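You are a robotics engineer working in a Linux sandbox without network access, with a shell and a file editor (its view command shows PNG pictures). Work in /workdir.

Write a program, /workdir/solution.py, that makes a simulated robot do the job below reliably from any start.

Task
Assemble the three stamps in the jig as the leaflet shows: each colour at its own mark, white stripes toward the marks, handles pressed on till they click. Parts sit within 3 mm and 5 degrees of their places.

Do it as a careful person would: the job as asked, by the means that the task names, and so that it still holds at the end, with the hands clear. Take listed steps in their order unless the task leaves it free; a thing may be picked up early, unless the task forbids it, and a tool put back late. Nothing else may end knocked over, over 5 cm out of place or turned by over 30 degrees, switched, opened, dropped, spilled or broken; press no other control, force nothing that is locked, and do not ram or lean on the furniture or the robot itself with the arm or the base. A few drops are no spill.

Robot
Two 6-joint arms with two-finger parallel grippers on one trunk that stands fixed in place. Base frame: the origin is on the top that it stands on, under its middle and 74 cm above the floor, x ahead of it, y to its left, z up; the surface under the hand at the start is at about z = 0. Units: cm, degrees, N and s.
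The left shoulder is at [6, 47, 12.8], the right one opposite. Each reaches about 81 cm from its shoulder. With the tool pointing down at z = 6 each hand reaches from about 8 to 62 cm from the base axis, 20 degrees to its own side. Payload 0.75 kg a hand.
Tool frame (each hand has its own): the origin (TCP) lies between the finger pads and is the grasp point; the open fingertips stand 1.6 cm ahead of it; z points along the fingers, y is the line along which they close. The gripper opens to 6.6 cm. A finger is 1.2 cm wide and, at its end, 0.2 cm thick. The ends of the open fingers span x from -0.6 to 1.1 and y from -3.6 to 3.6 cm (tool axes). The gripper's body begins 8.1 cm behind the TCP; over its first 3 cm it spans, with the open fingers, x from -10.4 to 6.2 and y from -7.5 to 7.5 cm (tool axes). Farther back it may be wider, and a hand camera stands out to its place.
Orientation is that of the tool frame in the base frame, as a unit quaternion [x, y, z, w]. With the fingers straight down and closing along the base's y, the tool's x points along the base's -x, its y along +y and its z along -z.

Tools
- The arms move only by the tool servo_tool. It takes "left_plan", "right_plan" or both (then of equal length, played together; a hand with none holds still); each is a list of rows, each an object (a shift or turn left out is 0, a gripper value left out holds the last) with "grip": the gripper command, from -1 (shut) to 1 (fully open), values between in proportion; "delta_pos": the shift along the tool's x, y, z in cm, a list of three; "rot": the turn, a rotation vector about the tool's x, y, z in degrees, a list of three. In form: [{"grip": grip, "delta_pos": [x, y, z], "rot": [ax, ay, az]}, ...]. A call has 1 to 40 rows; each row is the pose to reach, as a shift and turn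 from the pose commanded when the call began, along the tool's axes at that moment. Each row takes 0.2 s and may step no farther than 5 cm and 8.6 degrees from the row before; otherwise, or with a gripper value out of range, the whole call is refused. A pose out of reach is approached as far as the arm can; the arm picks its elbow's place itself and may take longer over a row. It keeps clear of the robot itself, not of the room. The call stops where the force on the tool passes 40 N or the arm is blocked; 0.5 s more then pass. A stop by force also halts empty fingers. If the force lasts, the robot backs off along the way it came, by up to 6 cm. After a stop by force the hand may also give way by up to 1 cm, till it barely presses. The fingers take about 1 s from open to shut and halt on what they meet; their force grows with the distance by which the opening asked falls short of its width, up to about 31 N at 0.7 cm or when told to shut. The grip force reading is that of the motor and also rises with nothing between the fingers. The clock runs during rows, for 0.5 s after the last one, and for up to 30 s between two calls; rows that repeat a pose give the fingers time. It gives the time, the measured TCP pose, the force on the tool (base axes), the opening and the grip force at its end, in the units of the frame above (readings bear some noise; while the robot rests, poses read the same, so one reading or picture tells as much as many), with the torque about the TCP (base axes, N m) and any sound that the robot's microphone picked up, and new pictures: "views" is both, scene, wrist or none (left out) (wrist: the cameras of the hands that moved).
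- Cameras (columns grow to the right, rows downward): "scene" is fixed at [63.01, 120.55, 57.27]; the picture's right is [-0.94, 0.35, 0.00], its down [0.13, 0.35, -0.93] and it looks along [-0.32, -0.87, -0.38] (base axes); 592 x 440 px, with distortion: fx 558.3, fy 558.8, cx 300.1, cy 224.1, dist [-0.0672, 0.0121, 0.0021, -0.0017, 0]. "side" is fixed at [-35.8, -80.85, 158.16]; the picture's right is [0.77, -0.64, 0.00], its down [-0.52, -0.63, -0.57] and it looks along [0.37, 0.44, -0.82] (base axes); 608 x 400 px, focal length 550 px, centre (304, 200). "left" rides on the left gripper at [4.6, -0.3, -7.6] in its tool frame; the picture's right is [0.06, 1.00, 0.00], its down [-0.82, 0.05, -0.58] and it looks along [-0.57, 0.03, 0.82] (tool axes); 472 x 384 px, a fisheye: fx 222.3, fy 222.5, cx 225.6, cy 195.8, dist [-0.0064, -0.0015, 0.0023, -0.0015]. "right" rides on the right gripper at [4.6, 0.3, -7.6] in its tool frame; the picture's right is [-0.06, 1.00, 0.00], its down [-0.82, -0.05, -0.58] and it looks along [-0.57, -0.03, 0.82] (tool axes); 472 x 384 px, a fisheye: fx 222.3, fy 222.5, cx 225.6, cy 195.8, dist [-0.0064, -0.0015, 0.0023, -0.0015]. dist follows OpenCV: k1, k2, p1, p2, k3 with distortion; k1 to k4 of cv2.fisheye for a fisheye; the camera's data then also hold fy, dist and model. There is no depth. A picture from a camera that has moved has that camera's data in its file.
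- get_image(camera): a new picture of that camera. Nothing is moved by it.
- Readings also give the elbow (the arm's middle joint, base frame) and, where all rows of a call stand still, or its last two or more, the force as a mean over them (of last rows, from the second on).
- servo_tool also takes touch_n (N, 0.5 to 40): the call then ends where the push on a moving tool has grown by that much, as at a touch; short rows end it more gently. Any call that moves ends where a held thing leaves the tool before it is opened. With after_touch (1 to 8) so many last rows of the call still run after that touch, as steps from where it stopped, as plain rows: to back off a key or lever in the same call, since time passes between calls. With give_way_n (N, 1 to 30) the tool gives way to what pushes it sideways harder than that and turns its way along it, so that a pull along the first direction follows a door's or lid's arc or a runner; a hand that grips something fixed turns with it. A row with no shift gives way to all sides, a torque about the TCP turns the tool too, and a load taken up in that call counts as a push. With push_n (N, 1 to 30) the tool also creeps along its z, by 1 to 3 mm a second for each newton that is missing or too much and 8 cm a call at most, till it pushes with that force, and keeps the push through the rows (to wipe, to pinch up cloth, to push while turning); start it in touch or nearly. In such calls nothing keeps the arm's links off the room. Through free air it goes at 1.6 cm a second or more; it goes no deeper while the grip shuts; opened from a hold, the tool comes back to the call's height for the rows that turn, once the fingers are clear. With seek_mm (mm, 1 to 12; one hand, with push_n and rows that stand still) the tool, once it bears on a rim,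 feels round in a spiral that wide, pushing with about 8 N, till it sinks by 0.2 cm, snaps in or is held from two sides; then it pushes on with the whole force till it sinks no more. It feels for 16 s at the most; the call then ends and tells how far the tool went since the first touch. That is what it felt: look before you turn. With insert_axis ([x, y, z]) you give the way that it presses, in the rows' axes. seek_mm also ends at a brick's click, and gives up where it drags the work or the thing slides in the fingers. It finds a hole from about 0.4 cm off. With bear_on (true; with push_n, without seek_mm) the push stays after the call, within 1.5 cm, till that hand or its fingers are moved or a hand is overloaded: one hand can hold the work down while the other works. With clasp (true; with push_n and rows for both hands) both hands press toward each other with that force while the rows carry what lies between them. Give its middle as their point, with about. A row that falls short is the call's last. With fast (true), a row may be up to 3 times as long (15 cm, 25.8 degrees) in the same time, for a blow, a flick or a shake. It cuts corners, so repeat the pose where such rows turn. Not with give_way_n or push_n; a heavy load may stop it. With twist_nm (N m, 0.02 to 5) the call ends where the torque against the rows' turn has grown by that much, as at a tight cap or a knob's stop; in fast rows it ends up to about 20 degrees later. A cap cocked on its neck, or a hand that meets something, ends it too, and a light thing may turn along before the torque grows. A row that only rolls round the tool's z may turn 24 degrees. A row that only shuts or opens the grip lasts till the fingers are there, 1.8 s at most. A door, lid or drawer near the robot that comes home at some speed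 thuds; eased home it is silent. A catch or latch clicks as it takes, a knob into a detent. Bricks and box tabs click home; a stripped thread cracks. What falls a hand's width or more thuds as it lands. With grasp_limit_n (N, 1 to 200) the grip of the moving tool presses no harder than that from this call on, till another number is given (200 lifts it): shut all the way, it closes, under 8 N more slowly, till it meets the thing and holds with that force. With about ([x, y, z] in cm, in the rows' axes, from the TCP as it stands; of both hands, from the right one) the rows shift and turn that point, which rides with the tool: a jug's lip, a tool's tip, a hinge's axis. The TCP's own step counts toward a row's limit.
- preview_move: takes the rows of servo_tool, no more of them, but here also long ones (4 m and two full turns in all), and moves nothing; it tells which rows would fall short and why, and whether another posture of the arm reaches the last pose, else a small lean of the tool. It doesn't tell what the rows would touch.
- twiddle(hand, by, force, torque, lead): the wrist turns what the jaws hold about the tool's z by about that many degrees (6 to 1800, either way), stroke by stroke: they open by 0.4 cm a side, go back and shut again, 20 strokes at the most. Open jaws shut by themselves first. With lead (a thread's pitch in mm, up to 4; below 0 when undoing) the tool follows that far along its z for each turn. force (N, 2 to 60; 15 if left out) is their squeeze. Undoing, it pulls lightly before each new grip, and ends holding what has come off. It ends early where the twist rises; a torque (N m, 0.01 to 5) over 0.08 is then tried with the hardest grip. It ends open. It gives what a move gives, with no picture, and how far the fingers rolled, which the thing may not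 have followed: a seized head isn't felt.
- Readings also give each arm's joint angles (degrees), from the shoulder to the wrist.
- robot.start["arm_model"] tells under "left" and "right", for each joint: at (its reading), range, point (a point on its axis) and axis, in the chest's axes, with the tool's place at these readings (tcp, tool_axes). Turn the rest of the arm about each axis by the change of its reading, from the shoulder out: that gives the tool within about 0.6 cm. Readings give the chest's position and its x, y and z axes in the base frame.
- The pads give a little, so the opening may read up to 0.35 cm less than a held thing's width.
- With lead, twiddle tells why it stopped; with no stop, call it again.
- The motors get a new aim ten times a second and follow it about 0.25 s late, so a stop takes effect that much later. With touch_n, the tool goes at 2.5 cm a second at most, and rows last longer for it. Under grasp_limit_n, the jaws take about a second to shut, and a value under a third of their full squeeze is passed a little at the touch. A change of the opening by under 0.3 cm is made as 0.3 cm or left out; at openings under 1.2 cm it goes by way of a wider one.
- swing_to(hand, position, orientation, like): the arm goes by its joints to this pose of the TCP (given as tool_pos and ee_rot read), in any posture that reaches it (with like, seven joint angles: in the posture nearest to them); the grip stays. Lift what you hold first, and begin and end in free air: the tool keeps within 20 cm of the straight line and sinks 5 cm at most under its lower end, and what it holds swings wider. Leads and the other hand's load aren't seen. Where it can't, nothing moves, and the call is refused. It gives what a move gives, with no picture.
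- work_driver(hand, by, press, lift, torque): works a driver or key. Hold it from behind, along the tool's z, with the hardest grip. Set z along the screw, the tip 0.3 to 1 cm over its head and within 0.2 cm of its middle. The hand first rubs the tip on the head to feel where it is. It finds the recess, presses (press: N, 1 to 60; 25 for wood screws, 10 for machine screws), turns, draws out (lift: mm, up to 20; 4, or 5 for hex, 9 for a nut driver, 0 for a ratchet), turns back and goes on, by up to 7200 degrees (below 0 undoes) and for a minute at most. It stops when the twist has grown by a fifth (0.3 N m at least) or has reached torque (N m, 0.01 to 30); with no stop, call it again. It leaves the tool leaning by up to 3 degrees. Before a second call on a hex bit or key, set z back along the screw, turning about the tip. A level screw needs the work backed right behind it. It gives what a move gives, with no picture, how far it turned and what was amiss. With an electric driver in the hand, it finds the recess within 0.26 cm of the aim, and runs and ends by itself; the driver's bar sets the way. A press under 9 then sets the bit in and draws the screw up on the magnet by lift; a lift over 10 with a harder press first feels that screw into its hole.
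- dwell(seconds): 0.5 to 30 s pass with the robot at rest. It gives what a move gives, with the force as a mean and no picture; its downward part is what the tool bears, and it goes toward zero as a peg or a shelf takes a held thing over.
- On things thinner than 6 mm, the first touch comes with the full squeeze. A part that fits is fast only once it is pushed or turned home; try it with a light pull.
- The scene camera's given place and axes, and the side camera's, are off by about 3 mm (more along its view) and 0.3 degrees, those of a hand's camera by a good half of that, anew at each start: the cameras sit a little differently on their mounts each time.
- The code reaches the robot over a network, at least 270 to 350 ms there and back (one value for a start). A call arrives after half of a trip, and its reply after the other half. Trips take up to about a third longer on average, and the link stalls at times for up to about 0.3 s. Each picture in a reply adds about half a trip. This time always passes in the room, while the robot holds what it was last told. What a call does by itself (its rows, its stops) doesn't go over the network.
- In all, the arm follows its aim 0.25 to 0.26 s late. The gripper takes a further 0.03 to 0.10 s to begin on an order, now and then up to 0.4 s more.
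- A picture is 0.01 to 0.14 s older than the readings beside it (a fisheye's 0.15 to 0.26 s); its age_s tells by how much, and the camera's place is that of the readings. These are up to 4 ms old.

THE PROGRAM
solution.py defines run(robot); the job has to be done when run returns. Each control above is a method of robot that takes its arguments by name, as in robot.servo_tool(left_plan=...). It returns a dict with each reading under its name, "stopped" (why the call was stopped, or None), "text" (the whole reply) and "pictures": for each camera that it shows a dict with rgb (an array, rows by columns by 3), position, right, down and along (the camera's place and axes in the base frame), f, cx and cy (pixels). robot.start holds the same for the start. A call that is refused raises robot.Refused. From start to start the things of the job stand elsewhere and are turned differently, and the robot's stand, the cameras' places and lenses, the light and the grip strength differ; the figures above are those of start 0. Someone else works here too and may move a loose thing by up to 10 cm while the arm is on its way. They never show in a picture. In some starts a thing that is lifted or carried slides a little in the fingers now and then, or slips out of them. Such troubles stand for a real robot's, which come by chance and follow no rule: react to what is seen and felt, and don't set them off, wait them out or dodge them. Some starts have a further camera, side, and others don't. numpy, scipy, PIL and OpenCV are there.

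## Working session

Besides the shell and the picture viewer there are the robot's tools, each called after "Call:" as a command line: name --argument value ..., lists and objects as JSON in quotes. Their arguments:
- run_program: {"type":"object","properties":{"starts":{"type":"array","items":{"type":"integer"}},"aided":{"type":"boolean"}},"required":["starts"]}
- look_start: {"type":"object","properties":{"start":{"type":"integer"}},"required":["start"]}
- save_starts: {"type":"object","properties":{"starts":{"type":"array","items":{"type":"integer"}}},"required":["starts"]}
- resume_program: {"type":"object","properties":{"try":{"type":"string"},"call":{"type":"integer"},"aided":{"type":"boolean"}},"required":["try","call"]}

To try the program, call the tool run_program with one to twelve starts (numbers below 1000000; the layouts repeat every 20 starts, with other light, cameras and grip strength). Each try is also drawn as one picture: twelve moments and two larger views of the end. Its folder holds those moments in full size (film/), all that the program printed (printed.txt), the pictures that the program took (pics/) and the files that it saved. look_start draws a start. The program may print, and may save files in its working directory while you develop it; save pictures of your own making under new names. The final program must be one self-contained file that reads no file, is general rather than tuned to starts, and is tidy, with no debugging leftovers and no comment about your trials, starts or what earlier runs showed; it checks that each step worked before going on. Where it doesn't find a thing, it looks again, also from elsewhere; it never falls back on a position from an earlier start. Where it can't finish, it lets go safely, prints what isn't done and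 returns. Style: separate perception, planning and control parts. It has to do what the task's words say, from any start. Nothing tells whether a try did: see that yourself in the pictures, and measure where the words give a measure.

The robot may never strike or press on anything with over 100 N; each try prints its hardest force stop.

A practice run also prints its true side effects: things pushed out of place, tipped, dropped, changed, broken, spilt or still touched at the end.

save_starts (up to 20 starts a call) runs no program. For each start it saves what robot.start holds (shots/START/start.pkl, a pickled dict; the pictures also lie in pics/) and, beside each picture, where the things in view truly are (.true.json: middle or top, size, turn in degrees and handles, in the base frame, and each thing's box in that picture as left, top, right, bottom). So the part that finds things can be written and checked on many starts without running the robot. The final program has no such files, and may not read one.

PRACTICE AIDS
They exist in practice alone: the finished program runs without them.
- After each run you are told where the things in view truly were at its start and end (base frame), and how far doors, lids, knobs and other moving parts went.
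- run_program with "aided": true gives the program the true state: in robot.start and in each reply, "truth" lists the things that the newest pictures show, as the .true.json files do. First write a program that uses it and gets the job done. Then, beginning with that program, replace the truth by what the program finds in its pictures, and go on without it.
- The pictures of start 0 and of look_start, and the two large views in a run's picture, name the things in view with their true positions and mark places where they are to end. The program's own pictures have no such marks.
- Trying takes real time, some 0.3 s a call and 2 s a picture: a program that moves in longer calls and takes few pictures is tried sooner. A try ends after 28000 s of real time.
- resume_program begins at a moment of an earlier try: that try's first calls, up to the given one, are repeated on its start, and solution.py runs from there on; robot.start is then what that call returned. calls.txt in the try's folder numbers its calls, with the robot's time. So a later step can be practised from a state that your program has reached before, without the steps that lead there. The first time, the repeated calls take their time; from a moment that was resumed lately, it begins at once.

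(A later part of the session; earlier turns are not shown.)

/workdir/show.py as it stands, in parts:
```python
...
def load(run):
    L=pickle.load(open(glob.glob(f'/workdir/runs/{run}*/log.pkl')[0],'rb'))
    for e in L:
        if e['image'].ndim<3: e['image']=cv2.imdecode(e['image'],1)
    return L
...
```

Call:
run_program --starts '[300,301,302,303,304,306]'

```text
start 300: the program ran to its end; ended at 1208 s after 557 calls; force stops 0; side effects: none; picture: runs/035_start300/film.png
truly, at the start (base frame, cm): dust cover middle [25.3, 32.7, 1.4], turned -131.0 degrees; red die holder middle [49.5, 40.3, 2.7], turned -143.0 degrees; stamp housing middle [15.6, -21.9, 0.9], turned -144.0 degrees; dust cover middle [39.6, 19.8, 1.3], turned 172.0 degrees; blue die holder middle [38.3, 39.0, 2.7], turned -24.0 degrees; stamp housing middle [43.9, -41.3, 1.5], turned -146.0 degrees; dust cover middle [27.4, 19.9, 1.3], turned 77.0 degrees; green die holder middle [9.2, 26.2, 2.1], turned 50.0 degrees; stamp housing middle [44.2, -15.8, 1.5], turned 73.0 degrees; red stamp handle middle [42.3, -26.8, 1.7], turned 122.0 degrees; blue stamp handle middle [18.2, -29.1, 1.5], turned -158.0 degrees; green stamp handle middle [34.0, -25.7, 1.7], turned -94.0 degrees; stamp jig middle [34.0, 2.0, 1.0], turned -90.0 degrees; cover board middle [35.0, 32.5, 0.3], turned -90.0 degrees; stamp leaflet middle [61.0, 2.0, 13.3], turned -90.0 degrees; handle board middle [35.0, -28.5, 0.3], turned -90.0 degrees
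truly, at the end (base frame, cm): dust cover middle [34.7, 2.1, 2.2], turned -90.0 degrees; red die holder middle [34.7, 10.3, 3.7], turned -90.0 degrees; stamp housing middle [34.6, -6.3, 3.8], turned -90.0 degrees; dust cover middle [34.7, -6.3, 2.2], turned -90.0 degrees; blue die holder middle [34.7, 2.1, 3.7], turned -90.0 degrees; stamp housing middle [34.7, 2.1, 3.8], turned 90.0 degrees; dust cover middle [34.7, 10.3, 2.2], turned -90.0 degrees; green die holder middle [34.7, -6.3, 3.7], turned -90.0 degrees; stamp housing middle [34.7, 10.3, 3.8], turned 90.0 degrees; red stamp handle middle [34.7, 10.3, 5.8], turned -90.0 degrees; blue stamp handle middle [34.7, 2.1, 5.8], turned -90.0 degrees; green stamp handle middle [34.7, -6.3, 5.8], turned -91.0 degrees; cover board middle [35.0, 32.5, 0.3], turned -90.0 degrees; handle board middle [35.0, -28.5, 0.3], turned -90.0 degrees; printed yellow t-shirt middle [32.1, 56.3, 3.2], its own corners (two of the hem, then the upper outer ends) [[32.5, 48.4, 0.1], [31.7, 55.6, 0.1], [41.9, 61.2, 0.1], [24.4, 50.8, 0.1]], the middle of its top edge [34.3, 64.7, 0.5], 20% lying open; stamp jig middle [34.0, 2.0, 1.0], turned -90.0 degrees
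The green stamp is done.
The blue stamp is done.
The red stamp is done.

start 301: the program ran to its end; ended at 1429 s after 623 calls; force stops 0; side effects: none; picture: runs/035_start301/film.png
truly, at the start (base frame, cm): dust cover middle [13.5, 12.8, 0.8], turned -109.0 degrees; red die holder middle [43.3, 30.3, 2.7], turned 50.0 degrees; stamp housing middle [23.0, -36.9, 1.5], turned -70.0 degrees; dust cover middle [41.8, 12.0, 1.4], turned -9.0 degrees; blue die holder middle [51.5, 35.2, 2.3], turned -67.0 degrees; stamp housing middle [42.9, -44.5, 1.5], turned 86.0 degrees; dust cover middle [34.2, 9.8, 1.3], turned 9.0 degrees; green die holder middle [17.9, 20.5, 2.4], turned -158.0 degrees; stamp housing middle [35.2, -25.5, 1.4], turned -45.0 degrees; red stamp handle middle [51.1, -41.3, 1.5], turned -122.0 degrees; blue stamp handle middle [29.9, -51.7, 1.6], turned 13.0 degrees; green stamp handle middle [31.5, -40.5, 1.7], turned 28.0 degrees; stamp jig middle [34.0, -8.0, 1.0], turned -90.0 degrees; cover board middle [35.0, 22.5, 0.3], turned -90.0 degrees; stamp leaflet middle [61.0, -8.0, 13.3], turned -90.0 degrees; handle board middle [35.0, -38.5, 0.3], turned -90.0 degrees
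truly, at the end (base frame, cm): dust cover middle [34.7, 0.1, 2.2], turned 90.0 degrees; red die holder middle [34.7, 0.1, 3.7], turned -90.0 degrees; stamp housing middle [34.8, -16.2, 3.8], turned -89.0 degrees; dust cover middle [34.7, -8.1, 2.2], turned -90.0 degrees; blue die holder middle [34.7, -8.1, 3.7], turned -90.0 degrees; stamp housing middle [34.7, -8.1, 3.8], turned 90.0 degrees; dust cover middle [34.7, -16.2, 2.2], turned 90.0 degrees; green die holder middle [34.8, -16.2, 3.7], turned -90.0 degrees; stamp housing middle [34.7, 0.1, 3.8], turned -90.0 degrees; red stamp handle middle [34.7, 0.1, 5.8], turned -90.0 degrees; blue stamp handle middle [34.7, -8.1, 5.8], turned -91.0 degrees; green stamp handle middle [34.8, -16.2, 5.8], turned -90.0 degrees; cover board middle [35.0, 22.5, 0.3], turned -90.0 degrees; handle board middle [35.0, -38.5, 0.3], turned -90.0 degrees; printed yellow t-shirt middle [32.1, 46.3, 3.2], its own corners (two of the hem, then the upper outer ends) [[32.5, 38.4, 0.1], [31.7, 45.6, 0.1], [41.9, 51.2, 0.1], [24.4, 40.8, 0.1]], the middle of its top edge [34.3, 54.7, 0.5], 20% lying open; stamp jig middle [34.0, -8.0, 1.0], turned -90.0 degrees
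Trouble: the dust cover is no longer under the hand.
The green stamp is done.
The blue stamp is done.
The red stamp is done.

start 302: the program ran to its end; ended at 1439 s after 637 calls; force stops 0; side effects: none; picture: runs/035_start302/film.png
truly, at the start (base frame, cm): dust cover middle [24.3, 25.7, 1.4], turned -91.0 degrees; red die holder middle [35.4, 34.1, 2.7], turned -144.0 degrees; stamp housing middle [20.5, -23.8, 1.5], turned 46.0 degrees; dust cover middle [30.6, 25.7, 1.4], turned 139.0 degrees; blue die holder middle [47.0, 38.3, 2.7], turned 164.0 degrees; stamp housing middle [45.8, -16.8, 1.5], turned 59.0 degrees; dust cover middle [41.5, 20.0, 1.4], turned 6.0 degrees; green die holder middle [16.5, 23.0, 2.4], turned 13.0 degrees; stamp housing middle [31.1, -33.5, 1.5], turned -103.0 degrees; red stamp handle middle [41.2, -36.9, 1.7], turned -169.0 degrees; blue stamp handle middle [23.5, -31.6, 1.7], turned 0.0 degrees; green stamp handle middle [28.5, -20.9, 1.7], turned 75.0 degrees; stamp jig middle [34.0, 2.0, 1.0], turned -90.0 degrees; handle board middle [35.0, -28.5, 0.3], turned -90.0 degrees; stamp leaflet middle [61.1, -9.0, 13.3], turned -90.0 degrees; cover board middle [33.9, 31.1, 0.3], turned -91.0 degrees
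truly, at the end (base frame, cm): dust cover middle [34.7, 2.1, 2.2], turned 90.0 degrees; red die holder middle [34.8, 10.3, 3.7], turned -90.0 degrees; stamp housing middle [34.7, -6.3, 3.8], turned 90.0 degrees; dust cover middle [34.7, 10.3, 2.2], turned 90.0 degrees; blue die holder middle [34.7, 2.1, 3.7], turned -90.0 degrees; stamp housing middle [34.7, 2.1, 3.8], turned -90.0 degrees; dust cover middle [34.7, -6.3, 2.2], turned 90.0 degrees; green die holder middle [34.8, -6.3, 3.7], turned -90.0 degrees; stamp housing middle [34.7, 10.3, 3.8], turned -90.0 degrees; red stamp handle middle [34.8, 10.3, 5.8], turned -90.0 degrees; blue stamp handle middle [34.7, 2.1, 5.8], turned -90.0 degrees; green stamp handle middle [34.8, -6.3, 5.8], turned -91.0 degrees; cover board middle [33.9, 31.1, 0.3], turned -91.0 degrees; handle board middle [35.0, -28.5, 0.3], turned -90.0 degrees; printed yellow t-shirt middle [32.1, 56.3, 3.2], its own corners (two of the hem, then the upper outer ends) [[32.5, 48.4, 0.1], [31.7, 55.6, 0.1], [41.9, 61.2, 0.1], [24.4, 50.8, 0.1]], the middle of its top edge [34.3, 64.7, 0.5], 20% lying open; stamp jig middle [34.0, 2.0, 1.0], turned -90.0 degrees
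The green stamp is done.
The blue stamp is done.
The red stamp is done.

start 303: the program ran to its end; ended at 1395 s after 603 calls; force stops 0; side effects: none; picture: runs/035_start303/film.png
truly, at the start (base frame, cm): dust cover middle [7.7, 18.5, 0.8], turned -40.0 degrees; red die holder middle [38.0, 21.1, 2.7], turned -158.0 degrees; stamp housing middle [26.8, -27.6, 1.5], turned 7.0 degrees; dust cover middle [35.5, 11.9, 1.4], turned -133.0 degrees; blue die holder middle [28.8, 19.3, 2.7], turned -80.0 degrees; stamp housing middle [35.8, -31.4, 1.5], turned 45.0 degrees; dust cover middle [45.9, 19.9, 1.4], turned -109.0 degrees; green die holder middle [16.0, 31.8, 2.1], turned -70.0 degrees; stamp housing middle [34.2, -40.1, 1.5], turned -129.0 degrees; red stamp handle middle [50.8, -50.7, 1.4], turned 177.0 degrees; blue stamp handle middle [21.1, -46.9, 1.7], turned 172.0 degrees; green stamp handle middle [33.4, -48.5, 1.7], turned 21.0 degrees; cover board middle [35.0, 22.5, 0.3], turned -90.0 degrees; stamp jig middle [34.0, -8.0, 1.0], turned -90.0 degrees; stamp leaflet middle [61.0, -8.0, 13.3], turned -90.0 degrees; handle board middle [33.6, -39.1, 0.3], turned -93.0 degrees
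truly, at the end (base frame, cm): dust cover middle [34.7, -8.1, 2.2], turned 90.0 degrees; red die holder middle [34.7, 0.1, 3.7], turned -90.0 degrees; stamp housing middle [34.8, -16.1, 3.8], turned 90.0 degrees; dust cover middle [34.8, -16.1, 2.2], turned -90.0 degrees; blue die holder middle [34.8, -8.1, 3.7], turned -90.0 degrees; stamp housing middle [34.7, 0.1, 3.8], turned -91.0 degrees; dust cover middle [34.7, 0.2, 2.2], turned -90.0 degrees; green die holder middle [34.8, -16.2, 3.7], turned -90.0 degrees; stamp housing middle [34.7, -8.1, 3.8], turned 90.0 degrees; red stamp handle middle [34.7, 0.1, 5.8], turned -90.0 degrees; blue stamp handle middle [34.8, -8.1, 5.8], turned -90.0 degrees; green stamp handle middle [34.8, -16.2, 5.8], turned -90.0 degrees; cover board middle [35.0, 22.5, 0.3], turned -90.0 degrees; handle board middle [33.6, -39.1, 0.3], turned -93.0 degrees; printed yellow t-shirt middle [32.1, 46.3, 3.2], its own corners (two of the hem, then the upper outer ends) [[32.5, 38.4, 0.1], [31.7, 45.6, 0.1], [41.9, 51.2, 0.1], [24.4, 40.8, 0.1]], the middle of its top edge [34.3, 54.7, 0.5], 20% lying open; stamp jig middle [34.0, -8.0, 1.0], turned -90.0 degrees
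The green stamp is done.
The blue stamp is done.
The red stamp is done.

start 304: the program ran to its end; ended at 1303 s after 589 calls; force stops 0; side effects: none; picture: runs/035_start304/film.png
truly, at the start (base frame, cm): dust cover middle [20.0, 24.7, 1.4], turned -14.0 degrees; red die holder middle [39.6, 27.8, 2.7], turned -177.0 degrees; stamp housing middle [22.2, -28.1, 1.5], turned 165.0 degrees; dust cover middle [28.4, 14.2, 1.4], turned 157.0 degrees; blue die holder middle [49.1, 30.4, 2.7], turned -119.0 degrees; stamp housing middle [34.6, -22.3, 1.5], turned -144.0 degrees; dust cover middle [29.3, 23.2, 1.4], turned 130.0 degrees; green die holder middle [23.9, 34.0, 2.7], turned 25.0 degrees; stamp housing middle [41.6, -31.0, 1.5], turned 149.0 degrees; red stamp handle middle [50.6, -40.3, 1.6], turned -104.0 degrees; blue stamp handle middle [28.6, -37.4, 1.7], turned -25.0 degrees; green stamp handle middle [43.6, -43.3, 1.7], turned 82.0 degrees; stamp jig middle [34.0, -3.0, 1.0], turned -90.0 degrees; cover board middle [34.8, 24.7, 0.3], turned -90.0 degrees; stamp leaflet middle [61.0, -3.0, 13.3], turned -90.0 degrees; handle board middle [35.0, -33.5, 0.3], turned -90.0 degrees
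truly, at the end (base frame, cm): dust cover middle [34.7, 5.3, 2.2], turned -90.0 degrees; red die holder middle [34.7, 5.3, 3.7], turned -90.0 degrees; stamp housing middle [34.6, -11.3, 3.8], turned -90.0 degrees; dust cover middle [34.7, -11.3, 2.2], turned 90.0 degrees; blue die holder middle [34.7, -3.1, 3.7], turned -90.0 degrees; stamp housing middle [34.7, -3.1, 3.8], turned -90.0 degrees; dust cover middle [34.7, -3.0, 2.2], turned -90.0 degrees; green die holder middle [34.7, -11.3, 3.7], turned -90.0 degrees; stamp housing middle [34.7, 5.3, 3.8], turned -90.0 degrees; red stamp handle middle [34.7, 5.3, 5.8], turned -89.0 degrees; blue stamp handle middle [34.7, -3.1, 5.8], turned -90.0 degrees; green stamp handle middle [34.7, -11.3, 5.8], turned -91.0 degrees; handle board middle [35.0, -33.5, 0.3], turned -90.0 degrees; cover board middle [34.8, 24.7, 0.3], turned -90.0 degrees; printed yellow t-shirt middle [32.1, 51.3, 3.2], its own corners (two of the hem, then the upper outer ends) [[32.5, 43.4, 0.1], [31.7, 50.6, 0.1], [41.9, 56.2, 0.1], [24.4, 45.8, 0.1]], the middle of its top edge [34.3, 59.7, 0.5], 20% lying open; stamp jig middle [34.0, -3.0, 1.0], turned -90.0 degrees
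The green stamp is done.
The blue stamp is done.
The red stamp is done.

start 306: the program ran to its end; ended at 1483 s after 659 calls; force stops 0; side effects: none; picture: runs/035_start306/film.png
truly, at the start (base frame, cm): dust cover middle [22.0, 38.0, 1.4], turned 175.0 degrees; red die holder middle [31.3, 14.2, 2.5], turned 80.0 degrees; stamp housing middle [21.7, -27.2, 1.5], turned 7.0 degrees; dust cover middle [33.0, 28.7, 1.4], turned -170.0 degrees; blue die holder middle [41.4, 22.2, 2.7], turned 78.0 degrees; stamp housing middle [34.7, -20.8, 1.4], turned 143.0 degrees; dust cover middle [46.1, 16.2, 1.4], turned 176.0 degrees; green die holder middle [8.7, 18.5, 2.1], turned 141.0 degrees; stamp housing middle [39.5, -30.4, 1.5], turned -115.0 degrees; red stamp handle middle [50.0, -32.1, 1.6], turned -41.0 degrees; blue stamp handle middle [22.1, -36.3, 1.7], turned 109.0 degrees; green stamp handle middle [41.8, -39.3, 1.7], turned -172.0 degrees; stamp jig middle [34.0, -3.0, 1.0], turned -90.0 degrees; stamp leaflet middle [61.0, -3.0, 13.3], turned -90.0 degrees; cover board middle [35.0, 27.5, 0.3], turned -90.0 degrees; handle board middle [34.2, -34.2, 0.3], turned -89.0 degrees
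truly, at the end (base frame, cm): dust cover middle [34.7, -3.1, 2.2], turned -90.0 degrees; red die holder middle [34.7, 5.3, 3.7], turned -90.0 degrees; stamp housing middle [34.7, -11.3, 3.8], turned 90.0 degrees; dust cover middle [34.7, 5.3, 2.2], turned 90.0 degrees; blue die holder middle [34.7, -3.1, 3.7], turned -90.0 degrees; stamp housing middle [34.6, 5.3, 3.8], turned -90.0 degrees; dust cover middle [34.7, -11.2, 2.2], turned 90.0 degrees; green die holder middle [34.7, -11.3, 3.7], turned -90.0 degrees; stamp housing middle [34.7, -3.1, 3.8], turned 90.0 degrees; red stamp handle middle [34.7, 5.3, 5.8], turned -90.0 degrees; blue stamp handle middle [34.7, -3.1, 5.8], turned -90.0 degrees; green stamp handle middle [34.7, -11.3, 5.8], turned -90.0 degrees; cover board middle [35.0, 27.5, 0.3], turned -90.0 degrees; handle board middle [34.2, -34.2, 0.3], turned -89.0 degrees; printed yellow t-shirt middle [32.1, 51.3, 3.2], its own corners (two of the hem, then the upper outer ends) [[32.5, 43.4, 0.1], [31.7, 50.6, 0.1], [41.9, 56.2, 0.1], [24.4, 45.8, 0.1]], the middle of its top edge [34.3, 59.7, 0.5], 20% lying open; stamp jig middle [34.0, -3.0, 1.0], turned -90.0 degrees
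Trouble: the blue die holder is no longer under the hand.
The green stamp is done.
The blue stamp is done.
The red stamp is done.
```

```bash
cd /workdir && md5sum solution.py solution_v5.py runs/035_start300/solution.py
```

```text
75d82339fb3c0a8aedd9381d29407ead  solution.py
75d82339fb3c0a8aedd9381d29407ead  solution_v5.py
75d82339fb3c0a8aedd9381d29407ead  runs/035_start300/solution.py
```

Call:
run_program --starts '[307,309,310,311,314,315]'

```text
start 307: the program ran to its end; ended at 1366 s after 599 calls; force stops 0; side effects: none; picture: runs/036_start307/film.png
truly, at the start (base frame, cm): dust cover middle [19.5, 22.2, 1.4], turned 7.0 degrees; red die holder middle [31.2, 26.8, 2.7], turned -168.0 degrees; stamp housing middle [26.2, -22.8, 1.5], turned 114.0 degrees; dust cover middle [37.4, 14.8, 1.4], turned -173.0 degrees; blue die holder middle [41.9, 29.0, 2.7], turned 59.0 degrees; stamp housing middle [33.3, -33.7, 1.5], turned 177.0 degrees; dust cover middle [30.6, 20.3, 1.4], turned -97.0 degrees; green die holder middle [20.1, 17.1, 2.7], turned 176.0 degrees; stamp housing middle [46.0, -29.1, 1.5], turned 25.0 degrees; red stamp handle middle [42.8, -36.6, 1.7], turned -90.0 degrees; blue stamp handle middle [25.4, -42.1, 1.7], turned -154.0 degrees; green stamp handle middle [40.3, -44.5, 1.6], turned -55.0 degrees; stamp jig middle [34.0, -3.0, 1.0], turned -90.0 degrees; cover board middle [33.8, 26.8, 0.3], turned -91.0 degrees; stamp leaflet middle [60.6, -2.5, 13.3], turned -89.0 degrees; handle board middle [33.9, -31.6, 0.3], turned -90.0 degrees
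truly, at the end (base frame, cm): dust cover middle [34.7, 5.3, 2.2], turned -90.0 degrees; red die holder middle [34.8, 5.3, 3.7], turned -90.0 degrees; stamp housing middle [34.7, -3.1, 3.8], turned -90.0 degrees; dust cover middle [34.7, -3.1, 2.2], turned -90.0 degrees; blue die holder middle [34.7, -3.1, 3.7], turned -90.0 degrees; stamp housing middle [34.7, -11.3, 3.8], turned -90.0 degrees; dust cover middle [34.7, -11.3, 2.2], turned 90.0 degrees; green die holder middle [34.7, -11.3, 3.7], turned -90.0 degrees; stamp housing middle [34.8, 5.3, 3.8], turned 90.0 degrees; red stamp handle middle [34.8, 5.3, 5.8], turned -90.0 degrees; blue stamp handle middle [34.7, -3.1, 5.8], turned -90.0 degrees; green stamp handle middle [34.7, -11.3, 5.8], turned -90.0 degrees; handle board middle [33.9, -31.6, 0.3], turned -90.0 degrees; cover board middle [33.8, 26.7, 0.3], turned -91.0 degrees; printed yellow t-shirt middle [32.1, 51.3, 3.2], its own corners (two of the hem, then the upper outer ends) [[32.5, 43.4, 0.1], [31.7, 50.6, 0.1], [41.9, 56.2, 0.1], [24.4, 45.8, 0.1]], the middle of its top edge [34.3, 59.7, 0.5], 20% lying open; stamp jig middle [34.0, -3.0, 1.0], turned -90.0 degrees
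Trouble: the part left the fingers.
Trouble: the housing is no longer under the hand.
The green stamp is done.
The blue stamp is done.
The red stamp is done.

start 309: the program ran to its end; ended at 1453 s after 656 calls; force stops 1, the hardest at 40 N; side effects: none; picture: runs/036_start309/film.png
truly, at the start (base frame, cm): dust cover middle [22.3, 22.6, 1.4], turned 2.0 degrees; red die holder middle [41.9, 31.1, 2.7], turned -74.0 degrees; stamp housing middle [19.4, -32.5, 1.4], turned -22.0 degrees; dust cover middle [32.2, 17.3, 1.4], turned 25.0 degrees; blue die holder middle [39.3, 22.7, 2.7], turned -73.0 degrees; stamp housing middle [37.7, -24.1, 1.5], turned -47.0 degrees; dust cover middle [46.6, 17.7, 1.4], turned -70.0 degrees; green die holder middle [19.2, 35.7, 2.5], turned -84.0 degrees; stamp housing middle [49.4, -28.5, 1.5], turned -124.0 degrees; red stamp handle middle [36.8, -40.3, 1.7], turned 90.0 degrees; blue stamp handle middle [29.0, -40.2, 1.7], turned -104.0 degrees; green stamp handle middle [34.8, -32.1, 1.7], turned 142.0 degrees; stamp jig middle [34.0, -3.0, 1.0], turned -90.0 degrees; cover board middle [35.0, 27.5, 0.3], turned -90.0 degrees; stamp leaflet middle [61.0, -3.0, 13.3], turned -90.0 degrees; handle board middle [35.0, -33.5, 0.3], turned -90.0 degrees
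truly, at the end (base frame, cm): dust cover middle [34.8, 5.1, 2.2], turned -90.0 degrees; red die holder middle [34.8, 5.1, 3.7], turned -90.0 degrees; stamp housing middle [34.7, -3.1, 3.8], turned -90.0 degrees; dust cover middle [34.7, -3.1, 2.2], turned 90.0 degrees; blue die holder middle [34.7, -3.1, 3.7], turned -90.0 degrees; stamp housing middle [34.7, -11.3, 3.8], turned -90.0 degrees; dust cover middle [34.7, -11.3, 2.2], turned 90.0 degrees; green die holder middle [34.7, -11.3, 3.7], turned -90.0 degrees; stamp housing middle [34.8, 5.1, 3.8], turned -90.0 degrees; red stamp handle middle [34.8, 5.1, 5.8], turned -90.0 degrees; blue stamp handle middle [34.7, -3.1, 5.8], turned -90.0 degrees; green stamp handle middle [34.7, -11.3, 5.8], turned -90.0 degrees; cover board middle [35.0, 27.5, 0.3], turned -90.0 degrees; handle board middle [35.0, -33.5, 0.3], turned -90.0 degrees; printed yellow t-shirt middle [32.1, 51.3, 3.2], its own corners (two of the hem, then the upper outer ends) [[32.5, 43.4, 0.1], [31.7, 50.6, 0.1], [41.9, 56.2, 0.1], [24.4, 45.8, 0.1]], the middle of its top edge [34.3, 59.7, 0.5], 20% lying open; stamp jig middle [34.0, -3.0, 1.0], turned -90.0 degrees
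Trouble: the part left the fingers.
Trouble: stopped in row 3 (left hand): the force on the tool passed its limit at 40 N (the readings are from after the stop); the commanded pose is now the measured one.
The green stamp is done.
The blue stamp is done.
The red stamp is done.

start 310: the program ran to its end; ended at 1623 s after 708 calls; force stops 0; side effects: none; picture: runs/036_start310/film.png
truly, at the start (base frame, cm): dust cover middle [17.2, 28.2, 1.1], turned 138.0 degrees; red die holder middle [39.5, 27.0, 2.7], turned -120.0 degrees; stamp housing middle [25.3, -25.7, 1.5], turned -68.0 degrees; dust cover middle [30.2, 14.7, 1.3], turned 77.0 degrees; blue die holder middle [51.2, 33.4, 2.5], turned 119.0 degrees; stamp housing middle [35.2, -27.2, 1.5], turned 85.0 degrees; dust cover middle [38.3, 19.4, 1.4], turned -87.0 degrees; green die holder middle [26.7, 27.7, 2.7], turned -105.0 degrees; stamp housing middle [48.4, -33.0, 1.5], turned -149.0 degrees; red stamp handle middle [37.3, -41.0, 1.7], turned 39.0 degrees; blue stamp handle middle [20.4, -36.2, 1.7], turned 164.0 degrees; green stamp handle middle [35.0, -34.4, 1.7], turned -11.0 degrees; stamp jig middle [34.0, -3.0, 1.0], turned -90.0 degrees; cover board middle [35.0, 27.5, 0.3], turned -90.0 degrees; stamp leaflet middle [61.7, -2.2, 13.3], turned -89.0 degrees; handle board middle [33.3, -33.7, 0.3], turned -87.0 degrees
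truly, at the end (base frame, cm): dust cover middle [34.7, 5.2, 2.2], turned 90.0 degrees; red die holder middle [34.7, 5.3, 3.7], turned -90.0 degrees; stamp housing middle [34.6, -11.3, 3.8], turned 90.0 degrees; dust cover middle [34.7, -3.0, 2.2], turned 90.0 degrees; blue die holder middle [34.7, -3.1, 3.7], turned -90.0 degrees; stamp housing middle [34.7, -3.1, 3.8], turned -90.0 degrees; dust cover middle [34.7, -11.2, 2.2], turned -90.0 degrees; green die holder middle [34.7, -11.3, 3.7], turned -90.0 degrees; stamp housing middle [34.6, 5.3, 3.8], turned 90.0 degrees; red stamp handle middle [34.7, 5.3, 5.8], turned -90.0 degrees; blue stamp handle middle [34.7, -3.1, 5.8], turned -90.0 degrees; green stamp handle middle [34.7, -11.3, 5.8], turned -90.0 degrees; cover board middle [35.0, 27.5, 0.3], turned -90.0 degrees; handle board middle [33.3, -33.7, 0.3], turned -87.0 degrees; printed yellow t-shirt middle [32.1, 51.3, 3.2], its own corners (two of the hem, then the upper outer ends) [[32.5, 43.4, 0.1], [31.7, 50.6, 0.1], [41.9, 56.2, 0.1], [24.4, 45.8, 0.1]], the middle of its top edge [34.3, 59.7, 0.5], 20% lying open; stamp jig middle [34.0, -3.0, 1.0], turned -90.0 degrees
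Trouble: the dust cover does not show in its pocket.
Trouble: the dust cover is not seated.
The green stamp is done.
The blue stamp is done.
The red stamp is done.

start 311: the program ran to its end; ended at 1524 s after 688 calls; force stops 0; side effects: none; picture: runs/036_start311/film.png
truly, at the start (base frame, cm): dust cover middle [13.8, 17.3, 0.8], turned -112.0 degrees; red die holder middle [48.0, 24.1, 2.7], turned -69.0 degrees; stamp housing middle [23.3, -32.8, 1.5], turned -95.0 degrees; dust cover middle [34.1, 16.7, 1.4], turned -81.0 degrees; blue die holder middle [42.2, 38.1, 2.7], turned 162.0 degrees; stamp housing middle [34.4, -20.4, 1.4], turned 7.0 degrees; dust cover middle [40.4, 24.3, 1.4], turned -32.0 degrees; green die holder middle [17.5, 25.6, 2.4], turned 31.0 degrees; stamp housing middle [43.1, -45.8, 1.5], turned 3.0 degrees; red stamp handle middle [49.3, -36.3, 1.7], turned -1.0 degrees; blue stamp handle middle [21.0, -45.9, 1.7], turned 36.0 degrees; green stamp handle middle [32.2, -27.9, 1.7], turned 121.0 degrees; stamp jig middle [34.0, -3.0, 1.0], turned -90.0 degrees; cover board middle [35.0, 27.5, 0.3], turned -90.0 degrees; stamp leaflet middle [61.4, -3.6, 13.3], turned -91.0 degrees; handle board middle [35.0, -33.5, 0.3], turned -90.0 degrees
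truly, at the end (base frame, cm): dust cover middle [34.7, 5.3, 2.2], turned 90.0 degrees; red die holder middle [34.7, 5.3, 3.7], turned -90.0 degrees; stamp housing middle [34.7, 5.3, 3.8], turned 90.0 degrees; dust cover middle [34.7, -11.3, 2.2], turned 90.0 degrees; blue die holder middle [34.7, -3.1, 3.7], turned -90.0 degrees; stamp housing middle [34.7, -3.1, 3.8], turned 90.0 degrees; dust cover middle [34.7, -3.1, 2.2], turned 90.0 degrees; green die holder middle [34.8, -11.3, 3.7], turned -90.0 degrees; stamp housing middle [34.7, -11.3, 3.8], turned 90.0 degrees; red stamp handle middle [34.7, 5.3, 5.8], turned -89.0 degrees; blue stamp handle middle [34.7, -3.1, 5.8], turned -90.0 degrees; green stamp handle middle [34.8, -11.3, 5.8], turned -90.0 degrees; cover board middle [35.0, 27.5, 0.3], turned -90.0 degrees; handle board middle [35.0, -33.5, 0.3], turned -90.0 degrees; printed yellow t-shirt middle [32.1, 51.3, 3.2], its own corners (two of the hem, then the upper outer ends) [[32.5, 43.4, 0.1], [31.7, 50.6, 0.1], [41.9, 56.2, 0.1], [24.4, 45.8, 0.1]], the middle of its top edge [34.3, 59.7, 0.5], 20% lying open; stamp jig middle [34.0, -3.0, 1.0], turned -90.0 degrees
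The green stamp is done.
The blue stamp is done.
The red stamp is done.

start 314: the program ran to its end; ended at 1335 s after 599 calls; force stops 0; side effects: none; picture: runs/036_start314/film.png
truly, at the start (base frame, cm): dust cover middle [17.4, 17.7, 1.1], turned 162.0 degrees; red die holder middle [29.9, 36.5, 2.7], turned -72.0 degrees; stamp housing middle [13.0, -23.7, 0.9], turned -6.0 degrees; dust cover middle [40.1, 30.9, 1.4], turned 144.0 degrees; blue die holder middle [41.7, 20.3, 2.7], turned -24.0 degrees; stamp housing middle [29.6, -20.4, 1.4], turned -62.0 degrees; dust cover middle [50.4, 37.2, 1.2], turned -87.0 degrees; green die holder middle [24.5, 25.9, 2.7], turned 127.0 degrees; stamp housing middle [49.5, -37.8, 1.5], turned 117.0 degrees; red stamp handle middle [46.3, -47.0, 1.6], turned 137.0 degrees; blue stamp handle middle [23.4, -42.6, 1.7], turned 177.0 degrees; green stamp handle middle [39.3, -33.7, 1.7], turned 6.0 degrees; cover board middle [34.6, 27.7, 0.3], turned -91.0 degrees; stamp jig middle [34.0, -3.0, 1.0], turned -90.0 degrees; printed yellow t-shirt middle [32.1, 51.3, 3.2], its own corners (two of the hem, then the upper outer ends) [[32.5, 43.4, 0.1], [31.7, 50.6, 0.1], [41.9, 56.2, 0.1], [24.4, 45.8, 0.1]], the middle of its top edge [34.3, 59.7, 0.5], 20% lying open; stamp leaflet middle [61.0, -3.0, 13.3], turned -90.0 degrees
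truly, at the end (base frame, cm): dust cover middle [34.7, 5.3, 2.2], turned 90.0 degrees; red die holder middle [34.7, 5.3, 3.7], turned -90.0 degrees; stamp housing middle [34.7, -3.1, 3.8], turned -91.0 degrees; dust cover middle [34.7, -3.1, 2.2], turned -90.0 degrees; blue die holder middle [34.7, -3.1, 3.7], turned -90.0 degrees; stamp housing middle [34.7, -11.3, 3.8], turned -90.0 degrees; dust cover middle [34.7, -11.3, 2.2], turned 90.0 degrees; green die holder middle [34.7, -11.3, 3.7], turned -90.0 degrees; stamp housing middle [34.7, 5.3, 3.8], turned -91.0 degrees; red stamp handle middle [34.7, 5.3, 5.8], turned -90.0 degrees; blue stamp handle middle [34.7, -3.1, 5.8], turned -90.0 degrees; green stamp handle middle [34.7, -11.3, 5.8], turned -90.0 degrees; handle board middle [35.0, -33.5, 0.3], turned -90.0 degrees; cover board middle [34.6, 27.7, 0.3], turned -91.0 degrees; printed yellow t-shirt middle [32.1, 51.3, 3.2], its own corners (two of the hem, then the upper outer ends) [[32.5, 43.4, 0.1], [31.7, 50.6, 0.1], [41.9, 56.2, 0.1], [24.4, 45.8, 0.1]], the middle of its top edge [34.3, 59.7, 0.5], 20% lying open; stamp jig middle [34.0, -3.0, 1.0], turned -90.0 degrees
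The green stamp is done.
The blue stamp is done.
The red stamp is done.

start 315: the program ran to its end; ended at 1310 s after 592 calls; force stops 0; side effects: none; picture: runs/036_start315/film.png
truly, at the start (base frame, cm): dust cover middle [10.6, 17.0, 0.8], turned 52.0 degrees; red die holder middle [30.8, 29.8, 2.7], turned 85.0 degrees; stamp housing middle [19.4, -32.0, 1.4], turned 35.0 degrees; dust cover middle [40.3, 32.9, 1.4], turned -153.0 degrees; blue die holder middle [49.6, 40.9, 2.5], turned -149.0 degrees; stamp housing middle [38.6, -27.3, 1.5], turned 83.0 degrees; dust cover middle [47.9, 30.1, 1.4], turned -19.0 degrees; green die holder middle [25.1, 29.5, 2.7], turned 120.0 degrees; stamp housing middle [51.0, -41.3, 1.4], turned 165.0 degrees; red stamp handle middle [44.6, -35.6, 1.7], turned -90.0 degrees; blue stamp handle middle [25.7, -40.5, 1.7], turned -176.0 degrees; green stamp handle middle [33.3, -46.7, 1.6], turned -22.0 degrees; stamp jig middle [34.0, -3.0, 1.0], turned -90.0 degrees; cover board middle [35.0, 27.5, 0.3], turned -90.0 degrees; stamp leaflet middle [61.0, -3.0, 13.3], turned -90.0 degrees; handle board middle [35.0, -33.5, 0.3], turned -90.0 degrees
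truly, at the end (base frame, cm): dust cover middle [34.7, 5.3, 2.2], turned -90.0 degrees; red die holder middle [34.7, 5.3, 3.7], turned -90.0 degrees; stamp housing middle [34.6, 5.3, 3.8], turned 90.0 degrees; dust cover middle [34.7, -3.1, 2.2], turned -90.0 degrees; blue die holder middle [34.7, -3.1, 3.7], turned -90.0 degrees; stamp housing middle [34.6, -11.3, 3.8], turned -90.0 degrees; dust cover middle [34.7, -11.3, 2.2], turned -90.0 degrees; green die holder middle [34.7, -11.3, 3.7], turned -90.0 degrees; stamp housing middle [34.6, -3.1, 3.8], turned -90.0 degrees; red stamp handle middle [34.7, 5.3, 5.8], turned -89.0 degrees; blue stamp handle middle [34.7, -3.1, 5.8], turned -90.0 degrees; green stamp handle middle [34.7, -11.3, 5.8], turned -90.0 degrees; cover board middle [35.0, 27.5, 0.3], turned -90.0 degrees; handle board middle [35.0, -33.5, 0.3], turned -90.0 degrees; printed yellow t-shirt middle [32.1, 51.3, 3.2], its own corners (two of the hem, then the upper outer ends) [[32.5, 43.4, 0.1], [31.7, 50.6, 0.1], [41.9, 56.2, 0.1], [24.4, 45.8, 0.1]], the middle of its top edge [34.3, 59.7, 0.5], 20% lying open; stamp jig middle [34.0, -3.0, 1.0], turned -90.0 degrees
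The green stamp is done.
The blue stamp is done.
The red stamp is done.
```

```bash
cd /workdir && python - <<'E'
import glob,json,os
from PIL import Image, ImageDraw
fs=sorted(glob.glob('runs/036_start310/pics/*.json'))
sel=[]
for f in fs:
    d=json.load(open(f)); p=d['position']
    if 28<p[0]<36 and -13<p[1]<7 and p[2]>14.0 and 'scene' not in f: sel.append((f,p))
print(len(fs),len(sel))
sel=sel[:30]
W=Image.new('RGB',(295*6,240*5))
for i,(f,p) in enumerate(sel):
    im=Image.open(f[:-4]+'png').convert('RGB').resize((295,240)); ImageDraw.Draw(im).text((4,4),os.path.basename(f)[:-5]+' %.0f %.0f %.0f'%tuple(p),fill=(255,255,0)); W.paste(im,(295*(i%6),240*(i//6)))
W.save('v/cut.png')
E
```

```text
193 71
```

View /workdir/v/cut.png

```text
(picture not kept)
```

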